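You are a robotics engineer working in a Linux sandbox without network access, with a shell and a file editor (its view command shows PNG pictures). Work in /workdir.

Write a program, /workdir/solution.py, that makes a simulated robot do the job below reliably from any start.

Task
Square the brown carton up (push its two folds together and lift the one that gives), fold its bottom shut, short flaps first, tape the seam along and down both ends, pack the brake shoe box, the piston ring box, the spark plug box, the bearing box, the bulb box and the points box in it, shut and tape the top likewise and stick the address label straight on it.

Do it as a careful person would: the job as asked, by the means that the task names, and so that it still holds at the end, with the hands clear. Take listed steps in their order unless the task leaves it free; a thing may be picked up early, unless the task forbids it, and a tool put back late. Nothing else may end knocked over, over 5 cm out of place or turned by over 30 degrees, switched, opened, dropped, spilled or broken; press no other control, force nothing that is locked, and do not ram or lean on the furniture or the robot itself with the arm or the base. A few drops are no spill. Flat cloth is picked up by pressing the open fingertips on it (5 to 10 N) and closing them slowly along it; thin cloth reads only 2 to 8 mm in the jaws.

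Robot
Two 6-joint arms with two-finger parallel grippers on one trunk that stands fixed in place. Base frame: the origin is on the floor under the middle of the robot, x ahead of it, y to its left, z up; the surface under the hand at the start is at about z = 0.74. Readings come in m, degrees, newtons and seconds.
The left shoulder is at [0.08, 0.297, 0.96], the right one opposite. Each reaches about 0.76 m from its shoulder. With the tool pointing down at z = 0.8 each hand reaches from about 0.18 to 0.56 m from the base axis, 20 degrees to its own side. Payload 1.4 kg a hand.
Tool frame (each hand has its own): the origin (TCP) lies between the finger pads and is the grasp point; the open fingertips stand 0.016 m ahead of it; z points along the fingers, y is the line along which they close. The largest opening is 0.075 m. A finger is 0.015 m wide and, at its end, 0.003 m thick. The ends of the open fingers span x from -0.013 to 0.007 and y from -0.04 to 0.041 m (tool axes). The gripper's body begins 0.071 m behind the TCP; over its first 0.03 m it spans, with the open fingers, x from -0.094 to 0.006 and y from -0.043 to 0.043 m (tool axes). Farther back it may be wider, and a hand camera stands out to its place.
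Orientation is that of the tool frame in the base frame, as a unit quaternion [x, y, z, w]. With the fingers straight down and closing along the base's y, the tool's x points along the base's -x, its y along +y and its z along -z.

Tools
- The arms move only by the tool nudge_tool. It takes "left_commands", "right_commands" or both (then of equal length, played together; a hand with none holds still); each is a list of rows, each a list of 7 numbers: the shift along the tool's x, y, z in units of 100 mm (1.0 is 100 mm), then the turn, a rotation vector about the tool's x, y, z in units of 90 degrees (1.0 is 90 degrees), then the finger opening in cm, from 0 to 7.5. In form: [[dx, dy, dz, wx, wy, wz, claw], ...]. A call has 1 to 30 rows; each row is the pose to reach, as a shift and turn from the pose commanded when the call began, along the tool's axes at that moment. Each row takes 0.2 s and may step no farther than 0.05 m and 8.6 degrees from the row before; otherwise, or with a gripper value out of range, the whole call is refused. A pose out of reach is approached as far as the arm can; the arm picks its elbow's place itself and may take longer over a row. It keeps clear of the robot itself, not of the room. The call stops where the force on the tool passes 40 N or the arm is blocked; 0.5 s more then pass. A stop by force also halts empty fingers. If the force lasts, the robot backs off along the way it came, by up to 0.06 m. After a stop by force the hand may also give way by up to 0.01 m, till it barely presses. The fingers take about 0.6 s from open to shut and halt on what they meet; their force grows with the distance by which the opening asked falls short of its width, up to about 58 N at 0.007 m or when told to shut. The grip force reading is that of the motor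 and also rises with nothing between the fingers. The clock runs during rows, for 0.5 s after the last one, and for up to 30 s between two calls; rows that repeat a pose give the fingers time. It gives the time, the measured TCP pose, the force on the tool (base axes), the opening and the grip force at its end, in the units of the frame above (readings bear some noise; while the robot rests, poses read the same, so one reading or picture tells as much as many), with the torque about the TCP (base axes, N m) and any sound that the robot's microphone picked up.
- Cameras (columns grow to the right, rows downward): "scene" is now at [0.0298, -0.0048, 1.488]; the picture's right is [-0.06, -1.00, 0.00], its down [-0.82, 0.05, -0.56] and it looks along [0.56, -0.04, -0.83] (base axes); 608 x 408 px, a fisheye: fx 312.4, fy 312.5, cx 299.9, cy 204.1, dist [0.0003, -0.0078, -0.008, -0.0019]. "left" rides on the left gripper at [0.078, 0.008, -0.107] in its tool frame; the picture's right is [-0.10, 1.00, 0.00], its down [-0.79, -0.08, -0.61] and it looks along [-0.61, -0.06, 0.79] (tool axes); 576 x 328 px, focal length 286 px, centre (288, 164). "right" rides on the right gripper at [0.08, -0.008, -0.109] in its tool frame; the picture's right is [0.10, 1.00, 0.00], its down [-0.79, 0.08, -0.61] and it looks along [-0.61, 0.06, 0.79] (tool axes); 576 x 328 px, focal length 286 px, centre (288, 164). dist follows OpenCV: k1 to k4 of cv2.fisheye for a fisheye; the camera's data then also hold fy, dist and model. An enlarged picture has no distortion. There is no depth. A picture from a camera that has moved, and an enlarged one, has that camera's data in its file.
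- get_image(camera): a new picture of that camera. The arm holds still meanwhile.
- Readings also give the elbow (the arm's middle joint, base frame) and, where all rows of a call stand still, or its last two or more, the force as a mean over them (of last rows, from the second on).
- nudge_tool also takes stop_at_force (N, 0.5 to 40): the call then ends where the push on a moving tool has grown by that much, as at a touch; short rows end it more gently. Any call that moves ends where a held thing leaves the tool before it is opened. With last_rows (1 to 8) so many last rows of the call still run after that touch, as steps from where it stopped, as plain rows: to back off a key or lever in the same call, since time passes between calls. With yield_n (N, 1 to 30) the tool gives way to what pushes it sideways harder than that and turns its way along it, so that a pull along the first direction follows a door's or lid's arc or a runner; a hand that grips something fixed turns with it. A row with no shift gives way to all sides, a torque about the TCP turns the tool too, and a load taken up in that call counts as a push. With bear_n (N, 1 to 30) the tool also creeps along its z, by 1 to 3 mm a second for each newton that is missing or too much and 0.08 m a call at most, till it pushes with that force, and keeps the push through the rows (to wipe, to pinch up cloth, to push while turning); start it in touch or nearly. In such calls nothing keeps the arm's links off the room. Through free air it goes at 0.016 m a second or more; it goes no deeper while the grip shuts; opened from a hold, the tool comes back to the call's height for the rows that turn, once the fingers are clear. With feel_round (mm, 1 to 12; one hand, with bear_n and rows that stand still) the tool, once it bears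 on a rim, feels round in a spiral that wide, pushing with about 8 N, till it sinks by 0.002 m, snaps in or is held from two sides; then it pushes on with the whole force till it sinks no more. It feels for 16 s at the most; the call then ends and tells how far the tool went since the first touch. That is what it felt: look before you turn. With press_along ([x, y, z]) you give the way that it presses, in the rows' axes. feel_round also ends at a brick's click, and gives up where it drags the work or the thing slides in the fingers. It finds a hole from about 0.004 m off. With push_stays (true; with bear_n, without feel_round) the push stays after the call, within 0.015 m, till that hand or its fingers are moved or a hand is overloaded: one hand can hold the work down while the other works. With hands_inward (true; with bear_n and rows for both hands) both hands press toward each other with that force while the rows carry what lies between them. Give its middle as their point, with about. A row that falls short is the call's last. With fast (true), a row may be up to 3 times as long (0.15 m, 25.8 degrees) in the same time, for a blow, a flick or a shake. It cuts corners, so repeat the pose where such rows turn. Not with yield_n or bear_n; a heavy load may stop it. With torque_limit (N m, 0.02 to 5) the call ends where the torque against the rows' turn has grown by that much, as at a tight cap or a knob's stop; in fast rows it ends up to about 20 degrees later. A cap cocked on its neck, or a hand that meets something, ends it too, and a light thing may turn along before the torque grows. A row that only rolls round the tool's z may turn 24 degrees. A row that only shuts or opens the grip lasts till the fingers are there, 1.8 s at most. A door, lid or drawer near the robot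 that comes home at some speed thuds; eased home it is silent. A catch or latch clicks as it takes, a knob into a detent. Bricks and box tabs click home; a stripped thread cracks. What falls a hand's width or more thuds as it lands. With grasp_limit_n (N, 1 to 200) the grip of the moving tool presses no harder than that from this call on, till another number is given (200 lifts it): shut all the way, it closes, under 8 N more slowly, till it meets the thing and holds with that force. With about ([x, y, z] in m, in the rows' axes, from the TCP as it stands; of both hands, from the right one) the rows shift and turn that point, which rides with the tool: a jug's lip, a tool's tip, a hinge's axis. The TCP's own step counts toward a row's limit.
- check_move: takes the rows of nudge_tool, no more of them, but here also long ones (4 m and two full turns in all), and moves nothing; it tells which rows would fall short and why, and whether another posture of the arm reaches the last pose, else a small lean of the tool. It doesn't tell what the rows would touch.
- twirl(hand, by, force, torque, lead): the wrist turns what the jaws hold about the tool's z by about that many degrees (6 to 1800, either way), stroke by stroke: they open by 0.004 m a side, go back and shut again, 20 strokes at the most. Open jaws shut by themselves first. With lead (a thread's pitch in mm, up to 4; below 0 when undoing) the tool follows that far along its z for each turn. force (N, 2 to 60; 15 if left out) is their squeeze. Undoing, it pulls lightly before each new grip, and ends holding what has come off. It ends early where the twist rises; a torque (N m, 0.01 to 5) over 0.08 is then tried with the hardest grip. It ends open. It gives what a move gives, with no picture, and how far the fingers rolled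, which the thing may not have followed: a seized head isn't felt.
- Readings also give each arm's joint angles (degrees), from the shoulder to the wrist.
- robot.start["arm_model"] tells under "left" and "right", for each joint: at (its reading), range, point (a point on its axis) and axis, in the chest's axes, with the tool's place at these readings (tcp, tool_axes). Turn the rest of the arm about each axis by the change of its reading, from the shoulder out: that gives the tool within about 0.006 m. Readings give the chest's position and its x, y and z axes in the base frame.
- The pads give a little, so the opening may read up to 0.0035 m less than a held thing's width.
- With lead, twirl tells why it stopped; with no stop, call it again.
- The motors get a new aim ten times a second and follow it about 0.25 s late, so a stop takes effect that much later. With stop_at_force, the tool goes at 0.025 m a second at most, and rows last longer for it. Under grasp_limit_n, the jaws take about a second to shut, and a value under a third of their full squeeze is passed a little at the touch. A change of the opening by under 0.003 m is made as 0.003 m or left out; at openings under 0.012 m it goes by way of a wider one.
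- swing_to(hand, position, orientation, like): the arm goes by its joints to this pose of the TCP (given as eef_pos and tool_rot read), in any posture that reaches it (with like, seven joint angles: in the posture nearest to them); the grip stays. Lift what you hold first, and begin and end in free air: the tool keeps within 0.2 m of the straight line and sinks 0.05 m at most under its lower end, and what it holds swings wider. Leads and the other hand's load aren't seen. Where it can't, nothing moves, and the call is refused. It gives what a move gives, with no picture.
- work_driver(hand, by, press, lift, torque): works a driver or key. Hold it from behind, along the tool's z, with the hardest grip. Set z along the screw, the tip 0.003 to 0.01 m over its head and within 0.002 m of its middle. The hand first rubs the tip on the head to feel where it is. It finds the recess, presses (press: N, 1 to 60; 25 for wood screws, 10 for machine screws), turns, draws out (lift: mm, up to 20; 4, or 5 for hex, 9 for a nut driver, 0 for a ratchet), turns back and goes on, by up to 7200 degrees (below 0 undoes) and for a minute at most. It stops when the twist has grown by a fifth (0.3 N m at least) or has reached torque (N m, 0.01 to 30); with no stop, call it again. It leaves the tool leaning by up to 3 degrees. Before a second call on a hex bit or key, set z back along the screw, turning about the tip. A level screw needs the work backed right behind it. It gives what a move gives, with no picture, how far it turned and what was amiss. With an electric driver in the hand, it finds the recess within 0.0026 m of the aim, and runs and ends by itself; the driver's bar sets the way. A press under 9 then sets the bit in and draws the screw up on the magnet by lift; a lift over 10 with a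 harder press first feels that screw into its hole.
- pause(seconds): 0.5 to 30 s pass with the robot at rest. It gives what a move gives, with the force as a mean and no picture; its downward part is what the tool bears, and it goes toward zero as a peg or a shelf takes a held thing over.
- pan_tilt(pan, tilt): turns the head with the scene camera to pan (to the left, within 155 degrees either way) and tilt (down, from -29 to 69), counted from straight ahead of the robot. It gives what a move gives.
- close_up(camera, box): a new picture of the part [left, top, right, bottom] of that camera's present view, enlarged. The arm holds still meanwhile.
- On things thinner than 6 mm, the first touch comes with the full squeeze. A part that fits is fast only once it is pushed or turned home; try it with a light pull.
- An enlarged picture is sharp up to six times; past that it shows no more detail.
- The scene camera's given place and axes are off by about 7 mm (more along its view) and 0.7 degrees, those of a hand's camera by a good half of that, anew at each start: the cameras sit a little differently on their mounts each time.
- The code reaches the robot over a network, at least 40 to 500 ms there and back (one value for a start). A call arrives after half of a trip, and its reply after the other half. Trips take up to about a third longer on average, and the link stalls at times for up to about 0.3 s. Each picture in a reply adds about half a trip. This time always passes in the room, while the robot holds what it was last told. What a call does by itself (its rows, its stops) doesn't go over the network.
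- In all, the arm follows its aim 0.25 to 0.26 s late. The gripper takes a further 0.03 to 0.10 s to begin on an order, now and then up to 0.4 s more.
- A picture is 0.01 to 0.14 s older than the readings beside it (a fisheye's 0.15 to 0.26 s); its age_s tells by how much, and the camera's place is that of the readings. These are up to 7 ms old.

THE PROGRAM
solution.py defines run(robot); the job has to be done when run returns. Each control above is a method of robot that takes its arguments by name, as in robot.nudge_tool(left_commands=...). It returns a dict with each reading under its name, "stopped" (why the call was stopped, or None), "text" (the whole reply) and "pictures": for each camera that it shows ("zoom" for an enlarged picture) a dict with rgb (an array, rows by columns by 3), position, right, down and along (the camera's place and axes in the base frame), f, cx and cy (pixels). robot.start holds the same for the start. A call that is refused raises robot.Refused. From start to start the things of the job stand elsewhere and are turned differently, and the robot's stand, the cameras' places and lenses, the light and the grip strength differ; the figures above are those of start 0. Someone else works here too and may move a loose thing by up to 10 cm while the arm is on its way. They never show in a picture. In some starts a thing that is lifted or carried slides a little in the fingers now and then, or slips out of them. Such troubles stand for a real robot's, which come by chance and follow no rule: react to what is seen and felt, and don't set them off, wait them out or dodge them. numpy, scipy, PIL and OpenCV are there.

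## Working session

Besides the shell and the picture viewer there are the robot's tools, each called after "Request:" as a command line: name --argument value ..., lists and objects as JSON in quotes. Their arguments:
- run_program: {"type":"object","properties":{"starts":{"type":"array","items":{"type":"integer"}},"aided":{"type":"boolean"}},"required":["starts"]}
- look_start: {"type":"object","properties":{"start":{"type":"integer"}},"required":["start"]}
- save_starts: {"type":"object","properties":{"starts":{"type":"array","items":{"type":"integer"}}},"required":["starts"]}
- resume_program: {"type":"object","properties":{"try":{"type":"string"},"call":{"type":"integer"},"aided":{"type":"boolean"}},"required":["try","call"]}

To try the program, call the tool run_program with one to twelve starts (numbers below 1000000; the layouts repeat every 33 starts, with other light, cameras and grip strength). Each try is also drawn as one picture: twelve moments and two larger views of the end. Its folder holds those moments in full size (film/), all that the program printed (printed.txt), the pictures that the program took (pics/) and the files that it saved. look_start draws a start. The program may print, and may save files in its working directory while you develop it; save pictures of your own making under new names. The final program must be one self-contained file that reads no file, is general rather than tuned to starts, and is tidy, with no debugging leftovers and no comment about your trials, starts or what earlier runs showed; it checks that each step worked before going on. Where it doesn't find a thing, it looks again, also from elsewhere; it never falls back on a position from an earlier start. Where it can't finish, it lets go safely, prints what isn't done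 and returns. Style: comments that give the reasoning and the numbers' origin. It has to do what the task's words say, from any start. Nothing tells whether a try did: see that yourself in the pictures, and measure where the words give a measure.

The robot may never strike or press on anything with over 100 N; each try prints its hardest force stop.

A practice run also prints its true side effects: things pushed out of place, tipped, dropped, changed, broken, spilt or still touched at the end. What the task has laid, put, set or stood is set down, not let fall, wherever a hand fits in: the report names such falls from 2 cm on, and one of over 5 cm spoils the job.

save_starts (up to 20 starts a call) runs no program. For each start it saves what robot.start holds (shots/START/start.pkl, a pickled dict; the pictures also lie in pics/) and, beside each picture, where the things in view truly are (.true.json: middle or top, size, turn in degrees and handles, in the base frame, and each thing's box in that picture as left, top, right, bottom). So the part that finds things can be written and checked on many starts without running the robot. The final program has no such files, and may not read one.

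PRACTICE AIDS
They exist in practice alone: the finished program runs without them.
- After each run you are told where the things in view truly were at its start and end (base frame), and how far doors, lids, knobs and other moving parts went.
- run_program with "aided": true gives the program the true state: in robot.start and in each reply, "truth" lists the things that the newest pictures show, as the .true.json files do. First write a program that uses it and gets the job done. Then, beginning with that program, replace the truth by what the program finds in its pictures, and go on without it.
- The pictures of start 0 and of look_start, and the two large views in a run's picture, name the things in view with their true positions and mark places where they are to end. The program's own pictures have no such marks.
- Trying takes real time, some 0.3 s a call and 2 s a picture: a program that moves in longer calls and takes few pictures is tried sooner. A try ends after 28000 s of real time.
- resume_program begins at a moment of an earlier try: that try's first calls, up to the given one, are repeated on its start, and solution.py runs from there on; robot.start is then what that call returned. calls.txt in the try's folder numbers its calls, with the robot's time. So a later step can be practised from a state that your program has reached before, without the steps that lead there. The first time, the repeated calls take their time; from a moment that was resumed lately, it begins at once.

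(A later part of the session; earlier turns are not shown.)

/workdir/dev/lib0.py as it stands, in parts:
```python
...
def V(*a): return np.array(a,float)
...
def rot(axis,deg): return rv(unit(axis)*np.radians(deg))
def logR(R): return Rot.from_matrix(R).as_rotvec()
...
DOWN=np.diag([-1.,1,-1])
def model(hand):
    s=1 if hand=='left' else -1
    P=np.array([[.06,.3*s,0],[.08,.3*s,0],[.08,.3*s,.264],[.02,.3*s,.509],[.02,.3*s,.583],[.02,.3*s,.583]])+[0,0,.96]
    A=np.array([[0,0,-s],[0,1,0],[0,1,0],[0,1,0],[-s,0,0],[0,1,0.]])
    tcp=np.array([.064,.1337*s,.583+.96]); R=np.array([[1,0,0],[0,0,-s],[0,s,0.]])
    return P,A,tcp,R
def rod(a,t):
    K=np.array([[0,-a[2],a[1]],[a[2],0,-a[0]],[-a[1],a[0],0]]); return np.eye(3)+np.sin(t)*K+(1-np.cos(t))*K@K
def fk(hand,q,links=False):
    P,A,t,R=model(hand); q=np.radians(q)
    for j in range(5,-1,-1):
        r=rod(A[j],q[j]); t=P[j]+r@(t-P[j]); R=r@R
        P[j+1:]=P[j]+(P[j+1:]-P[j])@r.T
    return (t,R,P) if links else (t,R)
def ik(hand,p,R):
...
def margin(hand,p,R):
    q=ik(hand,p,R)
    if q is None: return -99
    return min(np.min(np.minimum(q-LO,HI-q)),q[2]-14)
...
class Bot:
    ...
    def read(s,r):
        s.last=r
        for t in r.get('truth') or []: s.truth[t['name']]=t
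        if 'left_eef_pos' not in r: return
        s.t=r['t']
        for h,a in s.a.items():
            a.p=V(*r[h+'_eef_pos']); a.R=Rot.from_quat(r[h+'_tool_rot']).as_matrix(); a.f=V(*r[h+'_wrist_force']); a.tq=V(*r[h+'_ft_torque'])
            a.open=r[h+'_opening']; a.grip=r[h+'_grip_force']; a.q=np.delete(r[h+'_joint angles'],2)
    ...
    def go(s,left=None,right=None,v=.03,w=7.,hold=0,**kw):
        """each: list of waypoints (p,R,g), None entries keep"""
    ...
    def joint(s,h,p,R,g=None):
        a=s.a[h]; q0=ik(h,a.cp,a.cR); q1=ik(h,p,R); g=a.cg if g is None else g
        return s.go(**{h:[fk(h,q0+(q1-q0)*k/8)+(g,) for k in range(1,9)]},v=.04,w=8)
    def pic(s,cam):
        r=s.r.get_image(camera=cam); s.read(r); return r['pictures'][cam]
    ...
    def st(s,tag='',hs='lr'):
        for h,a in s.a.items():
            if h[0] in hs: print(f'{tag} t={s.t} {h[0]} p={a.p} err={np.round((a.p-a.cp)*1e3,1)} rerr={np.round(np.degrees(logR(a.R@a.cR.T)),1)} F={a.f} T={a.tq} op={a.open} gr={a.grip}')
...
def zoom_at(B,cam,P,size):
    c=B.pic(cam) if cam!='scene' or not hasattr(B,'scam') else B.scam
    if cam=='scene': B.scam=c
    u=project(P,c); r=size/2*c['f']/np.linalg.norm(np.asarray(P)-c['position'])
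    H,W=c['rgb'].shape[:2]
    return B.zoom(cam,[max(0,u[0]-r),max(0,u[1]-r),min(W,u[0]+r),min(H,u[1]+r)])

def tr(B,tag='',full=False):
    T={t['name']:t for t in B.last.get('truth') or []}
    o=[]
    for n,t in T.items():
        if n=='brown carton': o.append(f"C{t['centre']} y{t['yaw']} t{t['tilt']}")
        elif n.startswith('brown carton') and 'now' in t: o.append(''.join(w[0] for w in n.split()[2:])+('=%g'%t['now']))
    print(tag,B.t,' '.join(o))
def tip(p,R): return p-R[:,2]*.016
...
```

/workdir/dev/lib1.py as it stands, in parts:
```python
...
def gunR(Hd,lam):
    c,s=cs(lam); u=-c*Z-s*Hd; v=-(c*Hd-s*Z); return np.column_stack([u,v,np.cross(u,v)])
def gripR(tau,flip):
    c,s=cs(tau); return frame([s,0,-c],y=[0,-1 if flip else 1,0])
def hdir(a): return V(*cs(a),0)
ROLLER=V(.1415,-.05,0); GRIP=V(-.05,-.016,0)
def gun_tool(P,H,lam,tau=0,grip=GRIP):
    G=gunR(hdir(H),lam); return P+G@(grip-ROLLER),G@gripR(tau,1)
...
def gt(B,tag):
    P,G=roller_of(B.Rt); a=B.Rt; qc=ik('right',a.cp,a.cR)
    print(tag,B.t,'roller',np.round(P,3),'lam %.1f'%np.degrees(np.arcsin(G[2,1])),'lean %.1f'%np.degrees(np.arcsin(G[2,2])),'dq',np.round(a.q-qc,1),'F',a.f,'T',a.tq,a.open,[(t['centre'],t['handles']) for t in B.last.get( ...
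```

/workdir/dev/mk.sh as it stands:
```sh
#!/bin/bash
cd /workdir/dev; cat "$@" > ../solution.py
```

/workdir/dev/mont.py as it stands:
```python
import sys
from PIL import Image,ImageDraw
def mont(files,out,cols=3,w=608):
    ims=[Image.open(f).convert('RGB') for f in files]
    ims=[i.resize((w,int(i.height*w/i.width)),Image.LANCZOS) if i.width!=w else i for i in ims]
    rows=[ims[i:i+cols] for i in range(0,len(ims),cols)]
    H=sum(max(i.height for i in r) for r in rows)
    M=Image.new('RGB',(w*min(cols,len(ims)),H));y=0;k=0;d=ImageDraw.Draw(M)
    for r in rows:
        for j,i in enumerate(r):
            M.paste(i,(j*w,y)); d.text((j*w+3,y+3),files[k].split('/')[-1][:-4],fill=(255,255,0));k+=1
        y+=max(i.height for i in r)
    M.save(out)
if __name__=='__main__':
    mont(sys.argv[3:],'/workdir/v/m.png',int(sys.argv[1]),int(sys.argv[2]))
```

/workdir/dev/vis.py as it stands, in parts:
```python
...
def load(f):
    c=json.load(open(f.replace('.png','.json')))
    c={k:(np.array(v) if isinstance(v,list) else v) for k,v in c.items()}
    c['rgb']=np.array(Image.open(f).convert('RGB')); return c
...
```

View /workdir/v/m.png

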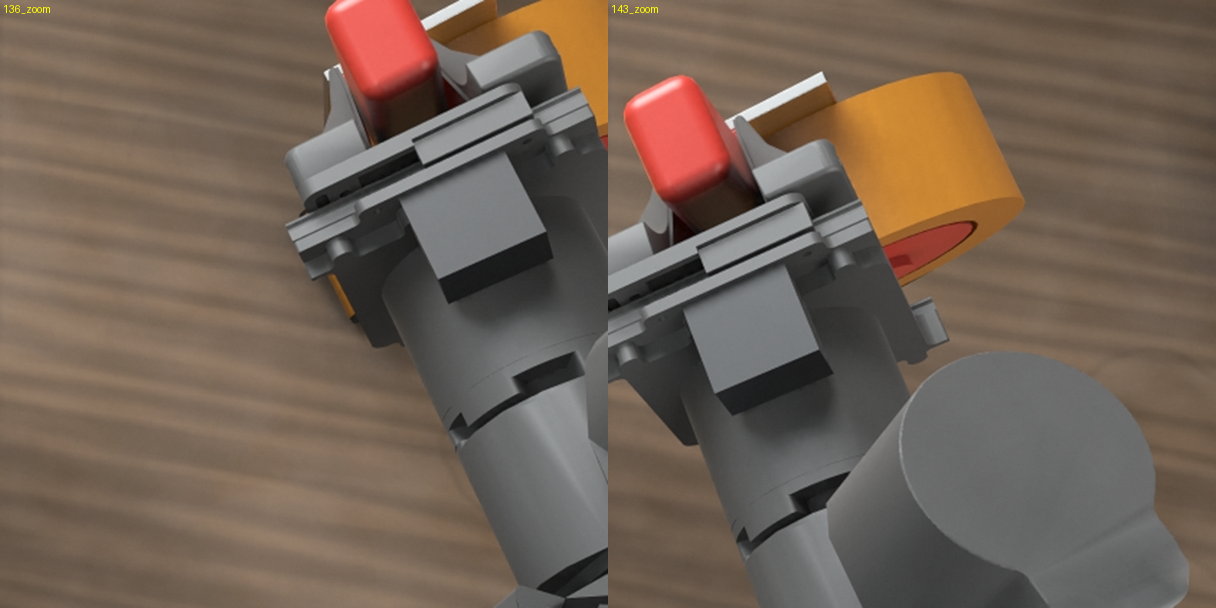

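```bash
cd /workdir/dev; cat > g4.py <<'E'
def run(robot):
    B=Bot(robot); a=B.Rt; a.cg=0; gt(B,'0')
    a.cp,a.cR=pickle.loads(LAST)
    off=V(.7,-1,-1.5,-6.2,1.5,-2.6)
    def to(P,lam,**k):
        B.go(right=fk('right',ik('right',*gun_tool(P,120,lam,15))+off),**k)
    P=V(.45,-.19,.76)
    B.scam=B.pic('scene')
    def z(): zoom_at(B,'scene',V(.47,-.24,.77),.25)
    to(P+Z*.02,20,v=.008,hold=1); gt(B,'up')
    to(P+Z*.06,0,v=.008,hold=1); gt(B,'up'); z()
    to(P+V(.05,-.08,.08),0,v=.008,hold=1); gt(B,'up'); z()
E
cat > last.py <<'E'
import pickle,sys
def recs(run):
    o=[]
    with open(f'/workdir/runs/{run}/log.pkl','rb') as f:
        while 1:
            try: o.append(pickle.load(f))
            except EOFError: return o
if __name__=='__main__':
    r=recs(sys.argv[1])[-1]; print('LAST=',pickle.dumps((r[2],r[3])))
E
python3 last.py 018_start6 > /tmp/last.py; ./mk.sh lib0.py lib1.py /tmp/last.py g4.py
cat lib0.py lib1.py > /tmp/l.py; cat >> /tmp/l.py <<'E'
import sys; sys.path.insert(0,'/workdir/dev')
from last import recs
def jac(h,q):
    t,R,P=fk(h,q,True); J=np.zeros((6,6))
    for j in range(6):
        d=np.zeros(6); d[j]=.01; t2,R2=fk(h,q+d); J[:3,j]=(t2-t)/np.radians(.01); J[3:,j]=logR(R2@R.T)/np.radians(.01)
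    return J
A=[];T=[]
for h,t,cp,cR,p,R,q,f,tq in recs('018_start6'):
    dq=np.radians(q-ik(h,cp,cR)); tau=jac(h,q).T@np.r_[f,tq]; A.append(dq);T.append(tau)
A=np.array(A);T=np.array(T)
for j in range(6):
    k=np.polyfit(A[:,j],T[:,j],1); print(j,k,np.std(np.polyval(k,A[:,j])-T[:,j]),np.std(T[:,j]))
E
python3 /tmp/l.py
```

```text
0 [57.3576  0.6201] 0.19704631018979527 0.2316801790264123
1 [52.7794  0.412 ] 0.5849248014490873 0.9171418120383101
2 [76.2226  0.0265] 0.4144336781820895 1.121271688298177
3 [7.4123 0.0194] 0.4506078344360345 0.588959714421616
4 [8.8399 0.212 ] 0.08607460396627527 0.09680269149324894
5 [ 8.5012 -0.0497] 0.06314455654311603 0.2580456587804408
```

Request:
resume_program --try "018_start6" --call 108 --aided true

```text
start 6: the program ran to its end; ended at 224 s after 6 calls; force stops 0; side effects: pk gun is still touched; picture: runs/019_start6/film.png
truly, at the start (base frame, m): brown carton middle [0.428, 0.005, 0.742], turned -90.0 degrees; brake shoe box middle [0.633, 0.356, 0.758], turned 139.0 degrees; brown carton inside top [0.383, 0.005, 0.818], turned -90.0 degrees; piston ring box middle [0.319, 0.185, 0.749], turned -45.0 degrees; spark plug box middle [0.647, 0.238, 0.753], turned -120.0 degrees; bearing box middle [0.596, -0.023, 0.751], turned -162.0 degrees; bulb box middle [0.289, 0.289, 0.759], turned -14.0 degrees; points box middle [0.382, 0.402, 0.752], turned -140.0 degrees; address label middle [0.543, -0.475, 0.815], turned -90.0 degrees; brown carton back bottom flap middle [0.339, -0.145, 0.751], turned to 0.0 degrees (shut 90.0, open 0.0); brown carton front bottom flap middle [0.339, 0.005, 0.742], turned to 0.0 degrees (shut 90.0, open 0.0); brown carton left bottom flap middle [0.343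, 0.04, 0.748], turned to 0.0 degrees (shut 90.0, open 0.0); brown carton left wall middle [0.428, 0.04, 0.748], turned to 2.0 degrees (shut 90.0, open 0.0); brown carton back wall middle [0.428, -0.145, 0.751], turned to 178.0 degrees (shut 90.0, open 0.0); brown carton left top flap middle [0.513, 0.04, 0.748], turned to 0.0 degrees (shut 90.0, open 0.0); brown carton front top flap middle [0.517, 0.005, 0.742], turned to 0.0 degrees (shut 90.0, open 0.0)
truly, at the end (base frame, m): brown carton middle [0.31, 0.052, 0.866], turned -89.0 degrees; brake shoe box middle [0.633, 0.356, 0.758], turned 139.0 degrees; brown carton inside top [0.387, 0.053, 0.911], turned -89.0 degrees; piston ring box middle [0.318, 0.215, 0.749], turned -48.0 degrees; spark plug box middle [0.647, 0.238, 0.753], turned -120.0 degrees; bearing box middle [0.596, -0.023, 0.751], turned -162.0 degrees; bulb box middle [0.289, 0.289, 0.759], turned -14.0 degrees; points box middle [0.382, 0.402, 0.752], turned -140.0 degrees; address label middle [0.543, -0.475, 0.815], turned -90.0 degrees; red tape gun middle [0.521, -0.321, 0.984], turned -13.0 degrees; steel plate middle [0.393, 0.59, 0.753], turned -80.0 degrees; label feeder middle [0.569, -0.475, 0.777], turned -90.0 degrees; brown carton right bottom flap middle [0.389, -0.024, 0.92], turned to 79.5 degrees (shut 90.0, open 0.0); brown carton left wall middle [0.386, 0.162, 0.866], turned to 87.4 degrees (shut 90.0, open 0.0); plate rest middle [0.468, 0.59, 0.746], turned -90.0 degrees; brown carton left bottom flap middle [0.384, 0.124, 0.917], turned to 83.6 degrees (shut 90.0, open 0.0)
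truly, parts that move: brown carton back bottom flap turns from 90 (shut) to 0 (open) degrees: 0 at the start, -0.1 to 0 on the way, -0.1 at the end; brown carton front bottom flap turns from 90 (shut) to 0 (open) degrees: 0 at the start, 0 to 0.5 on the way, 0.5 at the end; brown carton left bottom flap turns from 90 (shut) to 0 (open) degrees: 0 at the start, 0 to 83.6 on the way, 83.6 at the end; brown carton left wall turns from 90 (shut) to 0 (open) degrees: 2 at the start, 2 to 87.4 on the way, 87.4 at the end; brown carton back wall turns from 90 (shut) to 0 (open) degrees: 178 at the start, 92.6 to 178 on the way, 92.6 at the end; brown carton left top flap turns from 90 (shut) to 0 (open) degrees: 0 at the start, 0 to 0 on the way, 0 at the end; brown carton front top flap turns from 90 (shut) to 0 (open) degrees: 0 at the start, 0 to 0 on the way, 0 at the end; brown carton right wall turns from 90 (shut) to 0 (open) degrees: 87.4 at the start, 87.4 to 87.4 on the way, 87.4 at the end
0 212.4 roller [ 0.468 -0.183  0.755] lam 33.0 lean -9.6 dq [-0.  -0.   0.   0.  -0.1  0. ] F [ 1.  -1.5  0.5] T [-0.23 -0.1   0.03] 0.0218 [([0.42, -0.171, 0.899], [[0.377, -0.122, 0.967]])]
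up 216.5 roller [ 0.456 -0.194  0.78 ] lam 21.4 lean -0.6 dq [-0.6  1.8  2.1  4.1 -0.9  1.4] F [ 0.   1.1 -7.2] T [ 0.17  0.   -0.03] 0.0218 [([0.441, -0.195, 0.928], [[0.415, -0.154, 1.01]])]
up 219.6 roller [ 0.462 -0.199  0.823] lam 3.0 lean -1.3 dq [-0.5  0.7  2.   4.2 -0.6  0.6] F [-3.8  1.4 -6.2] T [ 0.06 -0.05 -0.03] 0.0218 [([0.469, -0.24, 0.965], [[0.455, -0.224, 1.058]])]
up 223.4 roller [ 0.514 -0.278  0.842] lam 2.5 lean -1.3 dq [-0.5  1.3  1.8  3.6 -0.3  1.7] F [-3.5  2.5 -5.7] T [ 0.11 -0.02 -0.02] 0.0218 [([0.521, -0.321, 0.984], [[0.508, -0.305, 1.076]])]
```

```bash
cd /workdir; python3 dev/mont.py 2 608 $(ls runs/019_start6/pics/*zoom.png | tail -2)
```

```text
(no output)
```

View /workdir/v/m.png

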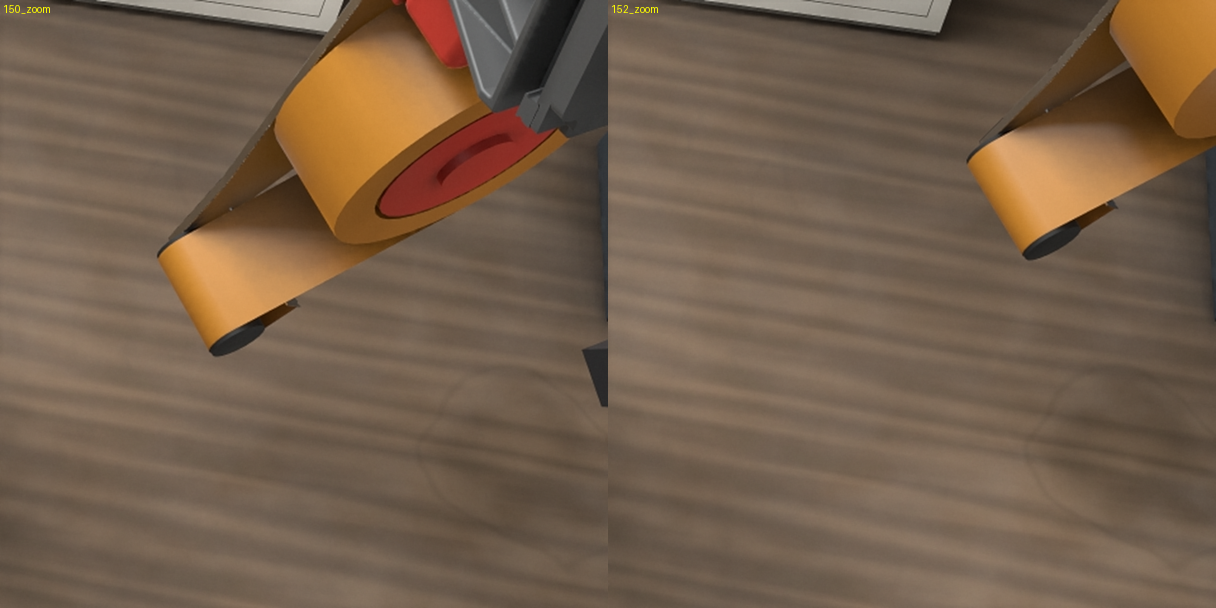

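```bash
cd /workdir/dev; cat >> lib1.py <<'E'
KJ=V(80,80,80,10,10,10)
def axes_of(h,q):
    P,A,t,R=model(h); q=np.radians(q); A=A.astype(float)
    for j in range(5,-1,-1):
        r=rod(A[j],q[j]); P[j+1:]=P[j]+(P[j+1:]-P[j])@r.T; A[j+1:]=A[j+1:]@r.T
    return P,A
def torques(h,q,loads):
    P,A=axes_of(h,q); return sum(np.einsum('ij,ij->i',A,np.cross(at-P,F)) for at,F in loads)
def give(h,q,loads): return np.degrees(torques(h,q,loads)/KJ)
E
cat lib0.py lib1.py > /tmp/l.py; cat >> /tmp/l.py <<'E'
import sys; sys.path.insert(0,'/workdir/dev')
from last import recs
from scipy.optimize import least_squares
D=recs('018_start6')[:6]+recs('019_start6')
def res(x):
    o=[]
    for h,t,cp,cR,p,R,q,f,tq in D:
        G=R@gripR(15,1).T; com=p+G@(V(*x[1:3],.008)-GRIP)
        o.append(q-ik(h,cp,cR)-give(h,q,[(com,-Z*x[0])]))
    return np.array(o)
r=least_squares(lambda x:res(x).ravel(),[5,0,0]); print(r.x); print(np.round(res(r.x),1))
for H in (90,100):
  print(H,[int(margin('right',*gun_tool(V(.387,y,z),H,l,15))) for y,z,l in ((-.1,.865,0),(-.075,.865,0),(-.075,.93,0),(0,.93,20),(0.05,.93,30),(.17,.93,40),(.175,.865,50),(.175,.865,30))])
E
python3 /tmp/l.py
```

```text
[4.0707 0.107  0.0082]
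[[-0.6 -0.5 -0.5  0.6 -0.8 -0.9]
 [-0.6  0.1  0.2  1.  -1.   0. ]
 [-0.7  0.5  0.9  0.4 -1.  -0.1]
 [-0.7  0.5  0.3 -0.1 -1.1 -0.2]
 [-0.7 -0.4 -0.5  0.4 -1.2 -0.3]
 [-0.6 -0.9 -0.6  0.8 -1.2 -0.3]
 [-0.6  0.7  0.8 -1.3 -0.4 -0.8]
 [-0.5 -0.4  0.7 -0.9 -0.8 -0.2]
 [-0.5 -0.   0.5 -1.2 -0.9  1. ]]
90 [41, 43, 43, 22, 16, -99, -99, -99]
100 [38, 41, 55, 32, 24, -99, -99, -99]
```

```bash
cd /workdir/dev; cat >> lib1.py <<'E'
COM=V(.04,0,0)
def gun_cmd(P,H,lam,push=V(0,0,0),tau=15,grip=GRIP):
    p,R=gun_tool(P,H,lam,tau,grip); q=ik('right',p,R); G=gunR(hdir(H),lam)
    return fk('right',q+give('right',q,[(P+G@(COM-ROLLER),Z*4.3),(P,push)]))+(0,)
def pushed(h,p,R,F,at=None):
    q=ik(h,p,R); return fk(h,q+give(h,q,[(p+R[:,2]*.016 if at is None else at,F)]))
E
cat > g5.py <<'E'
def run(robot):
    B=Bot(robot); a=B.Rt; a.cg=0; a.cp,a.cR=pickle.loads(LAST); a.cg=0
    R=rot(Y,-20)@rot(X,-50)@DOWN@rot(Z,40); P=V(.387,.166,.875)
    B.joint('left',tip(P+V(0,.05,.08),R),R,0); B.go(left=(tip(P+V(0,.01,0),R),R),hold=1); B.st('back','l')
    g=V(.387-.008,-.076,.868)
    B.go(right=[gun_cmd(g+V(.05,-.12,.02),100,0),gun_cmd(g-Y*.03,90,0)],hold=2); gt(B,'near')
    B.scam=B.pic('scene')
    def z(): zoom_at(B,'scene',V(.387,-.06,.9),.22); tr(B)
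    B.go(right=gun_cmd(g,90,0),left=(tip(P,R),R),v=.008,hold=2); gt(B,'touch')
    B.go(right=gun_cmd(g,90,0,Y*4),left=pushed('left',tip(P,R),R,-Y*4),v=.008,hold=2); gt(B,'press'); z()
    for d in (.015,.03,.04):
        B.go(right=gun_cmd(g+Z*d,90,0,Y*4),v=.004,hold=2); gt(B,d)
    z()
    B.go(right=gun_cmd(g+Z*.06-Y*.02,90,0),left=(tip(P,R),R),v=.008,hold=2); gt(B,'off'); z(); B.pic('left')
E
python3 last.py 019_start6 > /tmp/last.py; ./mk.sh lib0.py lib1.py /tmp/last.py g5.py; tail -1 ../runs/019_start6/calls.txt
```

```text
114 223.6 s close_up
```

Request:
resume_program --try "019_start6" --call 114 --aided true

```text
start 6: the program ran to its end; ended at 245 s after 14 calls; force stops 0; side effects: pk gun is still touched; picture: runs/020_start6/film.png
truly, at the start (base frame, m): brown carton middle [0.428, 0.005, 0.742], turned -90.0 degrees; brake shoe box middle [0.633, 0.356, 0.758], turned 139.0 degrees; brown carton inside top [0.383, 0.005, 0.818], turned -90.0 degrees; piston ring box middle [0.319, 0.185, 0.749], turned -45.0 degrees; spark plug box middle [0.647, 0.238, 0.753], turned -120.0 degrees; bearing box middle [0.596, -0.023, 0.751], turned -162.0 degrees; bulb box middle [0.289, 0.289, 0.759], turned -14.0 degrees; points box middle [0.382, 0.402, 0.752], turned -140.0 degrees; address label middle [0.543, -0.475, 0.815], turned -90.0 degrees; brown carton back bottom flap middle [0.339, -0.145, 0.751], turned to 0.0 degrees (shut 90.0, open 0.0); brown carton front bottom flap middle [0.339, 0.005, 0.742], turned to 0.0 degrees (shut 90.0, open 0.0); brown carton left bottom flap middle [0.343, 0.04, 0.748], turned to 0.0 degrees (shut 90.0, open 0.0); brown carton left wall middle [0.428, 0.04, 0.748], turned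 to 2.0 degrees (shut 90.0, open 0.0); brown carton back wall middle [0.428, -0.145, 0.751], turned to 178.0 degrees (shut 90.0, open 0.0); brown carton left top flap middle [0.513, 0.04, 0.748], turned to 0.0 degrees (shut 90.0, open 0.0); brown carton front top flap middle [0.517, 0.005, 0.742], turned to 0.0 degrees (shut 90.0, open 0.0)
truly, at the end (base frame, m): brown carton middle [0.308, 0.054, 0.866], turned -90.0 degrees; brake shoe box middle [0.633, 0.356, 0.758], turned 139.0 degrees; brown carton inside top [0.385, 0.054, 0.911], turned -90.0 degrees; piston ring box middle [0.318, 0.215, 0.749], turned -48.0 degrees; spark plug box middle [0.647, 0.238, 0.753], turned -120.0 degrees; bulb box middle [0.289, 0.289, 0.759], turned -14.0 degrees; points box middle [0.382, 0.402, 0.752], turned -140.0 degrees; brown carton left wall middle [0.386, 0.162, 0.866], turned to 87.4 degrees (shut 90.0, open 0.0); brown carton left bottom flap middle [0.384, 0.124, 0.918], turned to 83.5 degrees (shut 90.0, open 0.0); red tape gun middle [0.365, -0.144, 1.062], turned 79.0 degrees; brown carton left top flap middle [0.386, 0.161, 0.782], turned to 1.2 degrees (shut 90.0, open 0.0); brown carton back wall middle [0.462, 0.047, 0.866], turned to 92.6 degrees (shut 90.0, open 0.0); brown carton front bottom flap middle [0.309, 0.054, 0.955], turned to 0.5 degrees (shut 90.0, open 0.0); brown carton back bottom flap middle [0.462, 0.047, 0.955], turned to -0.1 degrees (shut 90.0, open 0.0); brown carton front top flap middle [0.309, 0.054, 0.778], turned to 0.2 degrees (shut 90.0, open 0.0); brown carton back top flap middle [0.461, 0.047, 0.778], turned to 1.1 degrees (shut 90.0, open 0.0)
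truly, parts that move: brown carton back bottom flap turns from 90 (shut) to 0 (open) degrees: 0 at the start, -0.1 to 0 on the way, -0.1 at the end; brown carton front bottom flap turns from 90 (shut) to 0 (open) degrees: 0 at the start, 0 to 0.5 on the way, 0.5 at the end; brown carton left bottom flap turns from 90 (shut) to 0 (open) degrees: 0 at the start, 0 to 83.6 on the way, 83.5 at the end; brown carton left wall turns from 90 (shut) to 0 (open) degrees: 2 at the start, 2 to 87.4 on the way, 87.4 at the end; brown carton back wall turns from 90 (shut) to 0 (open) degrees: 178 at the start, 92.6 to 178 on the way, 92.6 at the end; brown carton left top flap turns from 90 (shut) to 0 (open) degrees: 0 at the start, 0 to 1.2 on the way, 1.2 at the end; brown carton front top flap turns from 90 (shut) to 0 (open) degrees: 0 at the start, 0 to 0.2 on the way, 0.2 at the end; brown carton right wall turns from 90 (shut) to 0 (open) degrees: 87.4 at the start, 87.4 to 87.4 on the way, 87.4 at the end
back t=229.1 l p=[0.3824 0.1872 0.889 ] err=[-1.1 -1.1  4.3] rerr=[-0.3 -0.6  0. ] F=[0.4 1.1 1.5] T=[-0.01  0.03 -0.05] op=0.0 gr=46.2
near 232.0 roller [ 0.381 -0.105  0.871] lam -0.8 lean -0.4 dq [-1.   0.   1.8  3.3 -3.  -0.1] F [ 0.  -0.8 -3.3] T [ 0.05 -0.04  0.09] 0.0218 [([0.369, -0.155, 1.009], [[0.366, -0.143, 1.103]])]
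touch 234.2 roller [ 0.377 -0.083  0.866] lam 0.1 lean 0.3 dq [-1.2 -0.4  2.6  3.5 -2.9 -0.4] F [-1.1 -3.3 -6. ] T [-0.03  0.    0.04] 0.0218 [([0.366, -0.131, 1.004], [[0.365, -0.117, 1.098]])]
press 236.3 roller [ 0.376 -0.078  0.868] lam -0.4 lean 0.4 dq [-1.8  0.1  2.7  9.3  2.  -4.9] F [-1.6 -4.7 -5.9] T [-0.7   0.1   0.02] 0.0218 [([0.366, -0.13, 1.006], [[0.365, -0.117, 1.1]])]
 236.3 C[0.31, 0.054, 0.866] y-90.0 t90 lw=87.4 lbf=83.6 ltf=1.2 bw=92.6 fbf=0.5 bbf=-0.1
0.015 238.5 roller [ 0.377 -0.078  0.877] lam -0.2 lean 0.4 dq [-1.6  0.4  3.7  8.1  2.1 -4.9] F [-0.8 -5.4 -6.4] T [-0.64  0.04  0.  ] 0.0218 [([0.366, -0.13, 1.014], [[0.366, -0.116, 1.108]])]
0.03 240.4 roller [ 0.377 -0.078  0.891] lam -0.2 lean 0.5 dq [-1.6  0.5  3.5  8.3  2.2 -4.9] F [-0.1 -4.7 -6.9] T [-0.68 -0.03  0.04] 0.0218 [([0.367, -0.129, 1.029], [[0.366, -0.115, 1.123]])]
0.04 242.1 roller [ 0.375 -0.077  0.903] lam -0.1 lean 0.7 dq [-1.3  0.5  2.8  9.2  2.4 -4.7] F [ 0.3 -4.1 -6.5] T [-0.69 -0.03  0.03] 0.0218 [([0.365, -0.129, 1.041], [[0.365, -0.114, 1.135]])]
 242.1 C[0.309, 0.054, 0.871] y-90.0 t90 lw=87.4 lbf=83.5 ltf=1.2 bw=92.6 fbf=0.5 bbf=-0.1
off 244.8 roller [ 0.378 -0.096  0.924] lam -0.5 lean 0.1 dq [-0.4  0.4  2.4  3.3 -1.5  0.7] F [-0.5  0.  -5.5] T [ 0.16 -0.08 -0.04] 0.0218 [([0.365, -0.144, 1.062], [[0.364, -0.132, 1.157]])]
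 244.8 C[0.308, 0.054, 0.866] y-90.0 t90 lw=87.4 lbf=83.5 ltf=1.2 bw=92.6 fbf=0.5 bbf=-0.1
```

```bash
cd /workdir; python3 dev/mont.py 3 500 $(ls runs/020_start6/pics/*zoom.png | tail -3)
```

```text
(no output)
```

View /workdir/v/m.png

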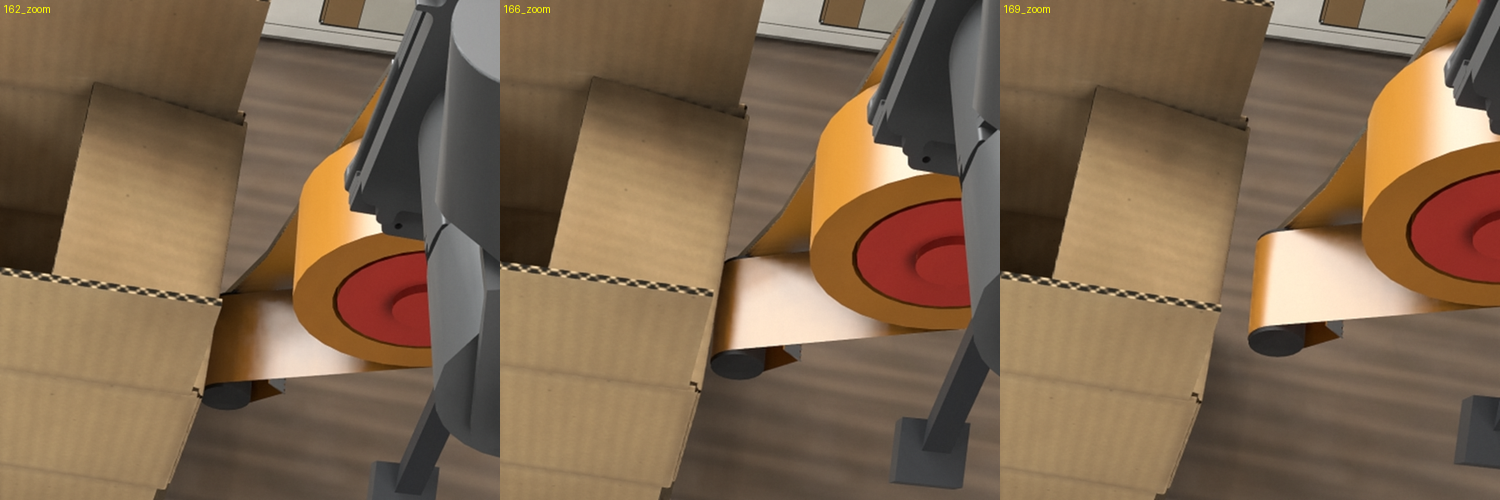

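```bash
cd /workdir/dev; cat lib0.py lib1.py > /tmp/l.py; cat >> /tmp/l.py <<'E'
print([(l,int(margin('right',*gun_tool(V(.38,-.076,.868),90,l,15)))) for l in range(0,-140,-15)])
E
python3 /tmp/l.py
cat > g6.py <<'E'
def run(robot):
    B=Bot(robot); a=B.Rt; a.cg=0; a.cp,a.cR=pickle.loads(LAST); a.cg=0; B.L.cg=0
    R=rot(Y,-20)@rot(X,-50)@DOWN@rot(Z,40); P=V(.387,.166,.875)
    g=V(.387-.0,-.075,.868)
    B.scam=B.pic('scene')
    def z(): zoom_at(B,'scene',V(.387,-.08,.89),.18); tr(B)
    for lam,F in ((0,9),(-45,7),(-85,7)):
        B.go(right=gun_cmd(g-Y*.02,90,lam),hold=1)
        B.go(right=gun_cmd(g,90,lam),left=(tip(P,R),R),v=.008,hold=2)
        B.go(right=gun_cmd(g,90,lam,Y*F),left=pushed('left',tip(P,R),R,-Y*F),v=.008,hold=6); gt(B,'press')
        B.go(right=gun_cmd(g+Z*.025,90,lam,Y*F),v=.004,hold=2); gt(B,'up')
        B.go(right=gun_cmd(g+Z*.03,90,lam),left=(tip(P,R),R),v=.008,hold=2)
        B.go(right=gun_cmd(g+Z*.04-Y*.025,90,lam),v=.008,hold=2); gt(B,'off'); z()
E
python3 last.py 020_start6 > /tmp/last.py; python3 - <<'E'
import sys; sys.path.insert(0,'/workdir/dev')
from last import recs
print([r[0] for r in recs('020_start6')[-2:]])
E
./mk.sh lib0.py lib1.py /tmp/last.py g6.py; tail -1 ../runs/020_start6/calls.txt
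```

```text
[(0, 42), (-15, 32), (-30, 20), (-45, 8), (-60, 0), (-75, -36), (-90, -59), (-105, -66), (-120, -66), (-135, -62)]
['left', 'right']
128 245.3 s get_image
```

```bash
cd /workdir/dev; python3 - <<'E'
s=open('g6.py').read()
s=s.replace("((0,9),(-45,7),(-85,7))","((0,9),(-45,7))")
s+="""    for lam in (0,-35):
        t=V(.387,-.06,.927)
        B.go(right=[gun_cmd(t+Z*.03-Y*.03,90,lam),gun_cmd(t+Z*.02,90,lam)],hold=1)
        B.go(right=gun_cmd(t,90,lam),v=.008,hold=2)
        B.go(right=gun_cmd(t,90,lam,-Z*6),v=.008,hold=6); gt(B,'press')
        B.go(right=gun_cmd(t+Y*.015,90,lam,-Z*6),v=.004,hold=2); gt(B,'roll')
        B.go(right=gun_cmd(t+Y*.02+Z*.03,90,lam),v=.008,hold=2); gt(B,'off'); z()
"""
open('g6.py','w').write(s)
E
./mk.sh lib0.py lib1.py /tmp/last.py g6.py
```

```text
(no output)
```

Request:
resume_program --try "020_start6" --call 128 --aided true

```text
start 6: the program ran to its end; ended at 301 s after 27 calls; force stops 0; side effects: pk gun is still touched; picture: runs/021_start6/film.png
truly, at the start (base frame, m): brown carton middle [0.428, 0.005, 0.742], turned -90.0 degrees; brake shoe box middle [0.633, 0.356, 0.758], turned 139.0 degrees; brown carton inside top [0.383, 0.005, 0.818], turned -90.0 degrees; piston ring box middle [0.319, 0.185, 0.749], turned -45.0 degrees; spark plug box middle [0.647, 0.238, 0.753], turned -120.0 degrees; bearing box middle [0.596, -0.023, 0.751], turned -162.0 degrees; bulb box middle [0.289, 0.289, 0.759], turned -14.0 degrees; points box middle [0.382, 0.402, 0.752], turned -140.0 degrees; address label middle [0.543, -0.475, 0.815], turned -90.0 degrees; brown carton back bottom flap middle [0.339, -0.145, 0.751], turned to 0.0 degrees (shut 90.0, open 0.0); brown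 carton front bottom flap middle [0.339, 0.005, 0.742], turned to 0.0 degrees (shut 90.0, open 0.0); brown carton left bottom flap middle [0.343, 0.04, 0.748], turned to 0.0 degrees (shut 90.0, open 0.0); brown carton left wall middle [0.428, 0.04, 0.748], turned to 2.0 degrees (shut 90.0, open 0.0); brown carton back wall middle [0.428, -0.145, 0.751], turned to 178.0 degrees (shut 90.0, open 0.0); brown carton left top flap middle [0.513, 0.04, 0.748], turned to 0.0 degrees (shut 90.0, open 0.0); brown carton front top flap middle [0.517, 0.005, 0.742], turned to 0.0 degrees (shut 90.0, open 0.0)
truly, at the end (base frame, m): brown carton middle [0.313, 0.053, 0.866], turned -88.0 degrees; brake shoe box middle [0.633, 0.356, 0.758], turned 139.0 degrees; brown carton inside top [0.389, 0.055, 0.911], turned -88.0 degrees; piston ring box middle [0.318, 0.215, 0.749], turned -48.0 degrees; spark plug box middle [0.647, 0.238, 0.753], turned -120.0 degrees; bulb box middle [0.289, 0.289, 0.759], turned -14.0 degrees; points box middle [0.382, 0.402, 0.752], turned -140.0 degrees; brown carton left wall middle [0.387, 0.163, 0.866], turned to 87.4 degrees (shut 90.0, open 0.0); brown carton left bottom flap middle [0.386, 0.125, 0.918], turned to 83.3 degrees (shut 90.0, open 0.0); red tape gun middle [0.373, -0.16, 1.044], turned 88.0 degrees; brown carton left top flap middle [0.387, 0.162, 0.782], turned to 1.2 degrees (shut 90.0, open 0.0); brown carton back wall middle [0.466, 0.05, 0.866], turned to 92.6 degrees (shut 90.0, open 0.0); brown carton front bottom flap middle [0.313, 0.053, 0.955], turned to 0.5 degrees (shut 90.0, open 0.0); brown carton back bottom flap middle [0.466, 0.05, 0.955], turned to -0.1 degrees (shut 90.0, open 0.0); brown carton front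 top flap middle [0.313, 0.053, 0.778], turned to 0.2 degrees (shut 90.0, open 0.0); brown carton back top flap middle [0.466, 0.05, 0.778], turned to 1.0 degrees (shut 90.0, open 0.0)
truly, parts that move: brown carton back bottom flap turns from 90 (shut) to 0 (open) degrees: 0 at the start, -0.1 to 0 on the way, -0.1 at the end; brown carton front bottom flap turns from 90 (shut) to 0 (open) degrees: 0 at the start, 0 to 0.5 on the way, 0.5 at the end; brown carton left bottom flap turns from 90 (shut) to 0 (open) degrees: 0 at the start, 0 to 83.6 on the way, 83.3 at the end; brown carton left wall turns from 90 (shut) to 0 (open) degrees: 2 at the start, 2 to 87.4 on the way, 87.4 at the end; brown carton back wall turns from 90 (shut) to 0 (open) degrees: 178 at the start, 92.6 to 178 on the way, 92.6 at the end; brown carton left top flap turns from 90 (shut) to 0 (open) degrees: 0 at the start, 0 to 1.2 on the way, 1.2 at the end; brown carton front top flap turns from 90 (shut) to 0 (open) degrees: 0 at the start, 0 to 0.2 on the way, 0.2 at the end; brown carton right bottom flap turns from 90 (shut) to 0 (open) degrees: 79.5 at the start, 79.3 to 79.5 on the way, 79.3 at the end
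 [ -2.6   0.4   4.1  14.8   7.9 -10.6] F [-0.4 -9.8 -7.4] T [-1.58 -0.06 -0.06] 0.0218 [([0.374, -0.128, 1.026], [[0.372, -0.113, 1.12]])]
off 260.3 roller [ 0.391 -0.095  0.911] lam -1.4 lean -0.4 dq [-0.6  0.9  1.2  3.5 -1.8  1. ] F [ 2.1  2.2 -3.4] T [ 0.1  -0.07 -0.05] 0.0218 [([0.377, -0.146, 1.048], [[0.374, -0.134, 1.143]])]
 260.3 C[0.312, 0.05, 0.866] y-87.0 t90 lw=87.4 lbf=83.4 ltf=1.2 bw=92.6 fbf=0.5 bbf=-0.1 ftf=0.2 btf=1
press 267.5 roller [ 0.388 -0.076  0.872] lam -45.5 lean -0.2 dq [-2.7  1.1  1.   5.8  6.3 -7.3] F [-0.8 -7.3 -2.7] T [-0.95  0.09 -0.02] 0.0218 [([0.377, -0.211, 0.935], [[0.374, -0.266, 1.012]])]
up 270.1 roller [ 0.385 -0.076  0.89 ] lam -45.4 lean 0.2 dq [-2.4  1.2  2.1  5.1  6.7 -7.3] F [-0.4 -7.1 -7.5] T [-0.97 -0.06 -0.03] 0.0218 [([0.375, -0.21, 0.954], [[0.372, -0.265, 1.031]])]
off 274.1 roller [ 0.387 -0.098  0.909] lam -46.3 lean -0.1 dq [-0.6  1.4  2.3  3.4 -0.3 -0.8] F [-0.6  0.9 -6.2] T [-0.17 -0.07 -0.07] 0.0218 [([0.375, -0.23, 0.971], [[0.372, -0.287, 1.047]])]
 274.1 C[0.313, 0.053, 0.866] y-88.0 t90 lw=87.4 lbf=83.4 ltf=1.2 bw=92.6 fbf=0.5 bbf=-0.1 ftf=0.2 btf=1
press 281.9 roller [ 0.383 -0.067  0.928] lam 0.5 lean 0.6 dq [-0.7 -1.4 -0.8 -1.5 -1.1  1. ] F [ 1.  -0.2  3.6] T [0.2  0.13 0.03] 0.0218 [([0.374, -0.113, 1.067], [[0.372, -0.099, 1.161]])]
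roll 283.8 roller [ 0.386 -0.063  0.928] lam 1.6 lean 0.0 dq [-0.9 -2.2  0.  -1.8  0.1 -0. ] F [-1.5 -3.   1.3] T [0.11 0.07 0.07] 0.0218 [([0.374, -0.108, 1.068], [[0.372, -0.092, 1.162]])]
off 286.9 roller [ 0.385 -0.043  0.957] lam -0.5 lean 0.1 dq [-0.6 -0.2  2.5  3.1 -2.4  0.2] F [-1.1 -1.1 -6.2] T [ 0.09 -0.05 -0.04] 0.0218 [([0.374, -0.092, 1.094], [[0.372, -0.079, 1.188]])]
 286.9 C[0.313, 0.053, 0.866] y-88.0 t90 lw=87.4 lbf=83.3 ltf=1.2 bw=92.6 fbf=0.5 bbf=-0.1 ftf=0.2 btf=1
press 295.0 roller [ 0.382 -0.066  0.921] lam -34.2 lean 1.1 dq [-1.  -0.9 -0.8 -1.7 -1.9  3.2] F [-1.6 -1.3  2.8] T [0.58 0.2  0.12] 0.0218 [([0.372, -0.182, 1.012], [[0.371, -0.223, 1.098]])]
roll 296.9 roller [ 0.377 -0.048  0.915] lam -34.3 lean 1.9 dq [-0.8 -0.6 -0.2 -2.1 -2.5  3.4] F [ 0.6 -0.4 -0.3] T [ 0.56 -0.08  0.  ] 0.0218 [([0.37, -0.164, 1.006], [[0.371, -0.205, 1.091]])]
off 300.6 roller [ 0.385 -0.041  0.959] lam -35.7 lean -0.1 dq [-1.   0.3  2.1  6.  -1.3 -1.2] F [-1.4 -1.  -6.4] T [-0.14 -0.06  0.07] 0.0218 [([0.373, -0.16, 1.044], [[0.371, -0.203, 1.129]])]
 300.6 C[0.313, 0.053, 0.866] y-88.0 t90 lw=87.4 lbf=83.3 ltf=1.2 bw=92.6 fbf=0.5 bbf=-0.1 ftf=0.2 btf=1
```

```bash
cd /workdir; python3 dev/mont.py 4 400 $(ls runs/021_start6/pics/*zoom.png | tail -4)
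```

```text
(no output)
```

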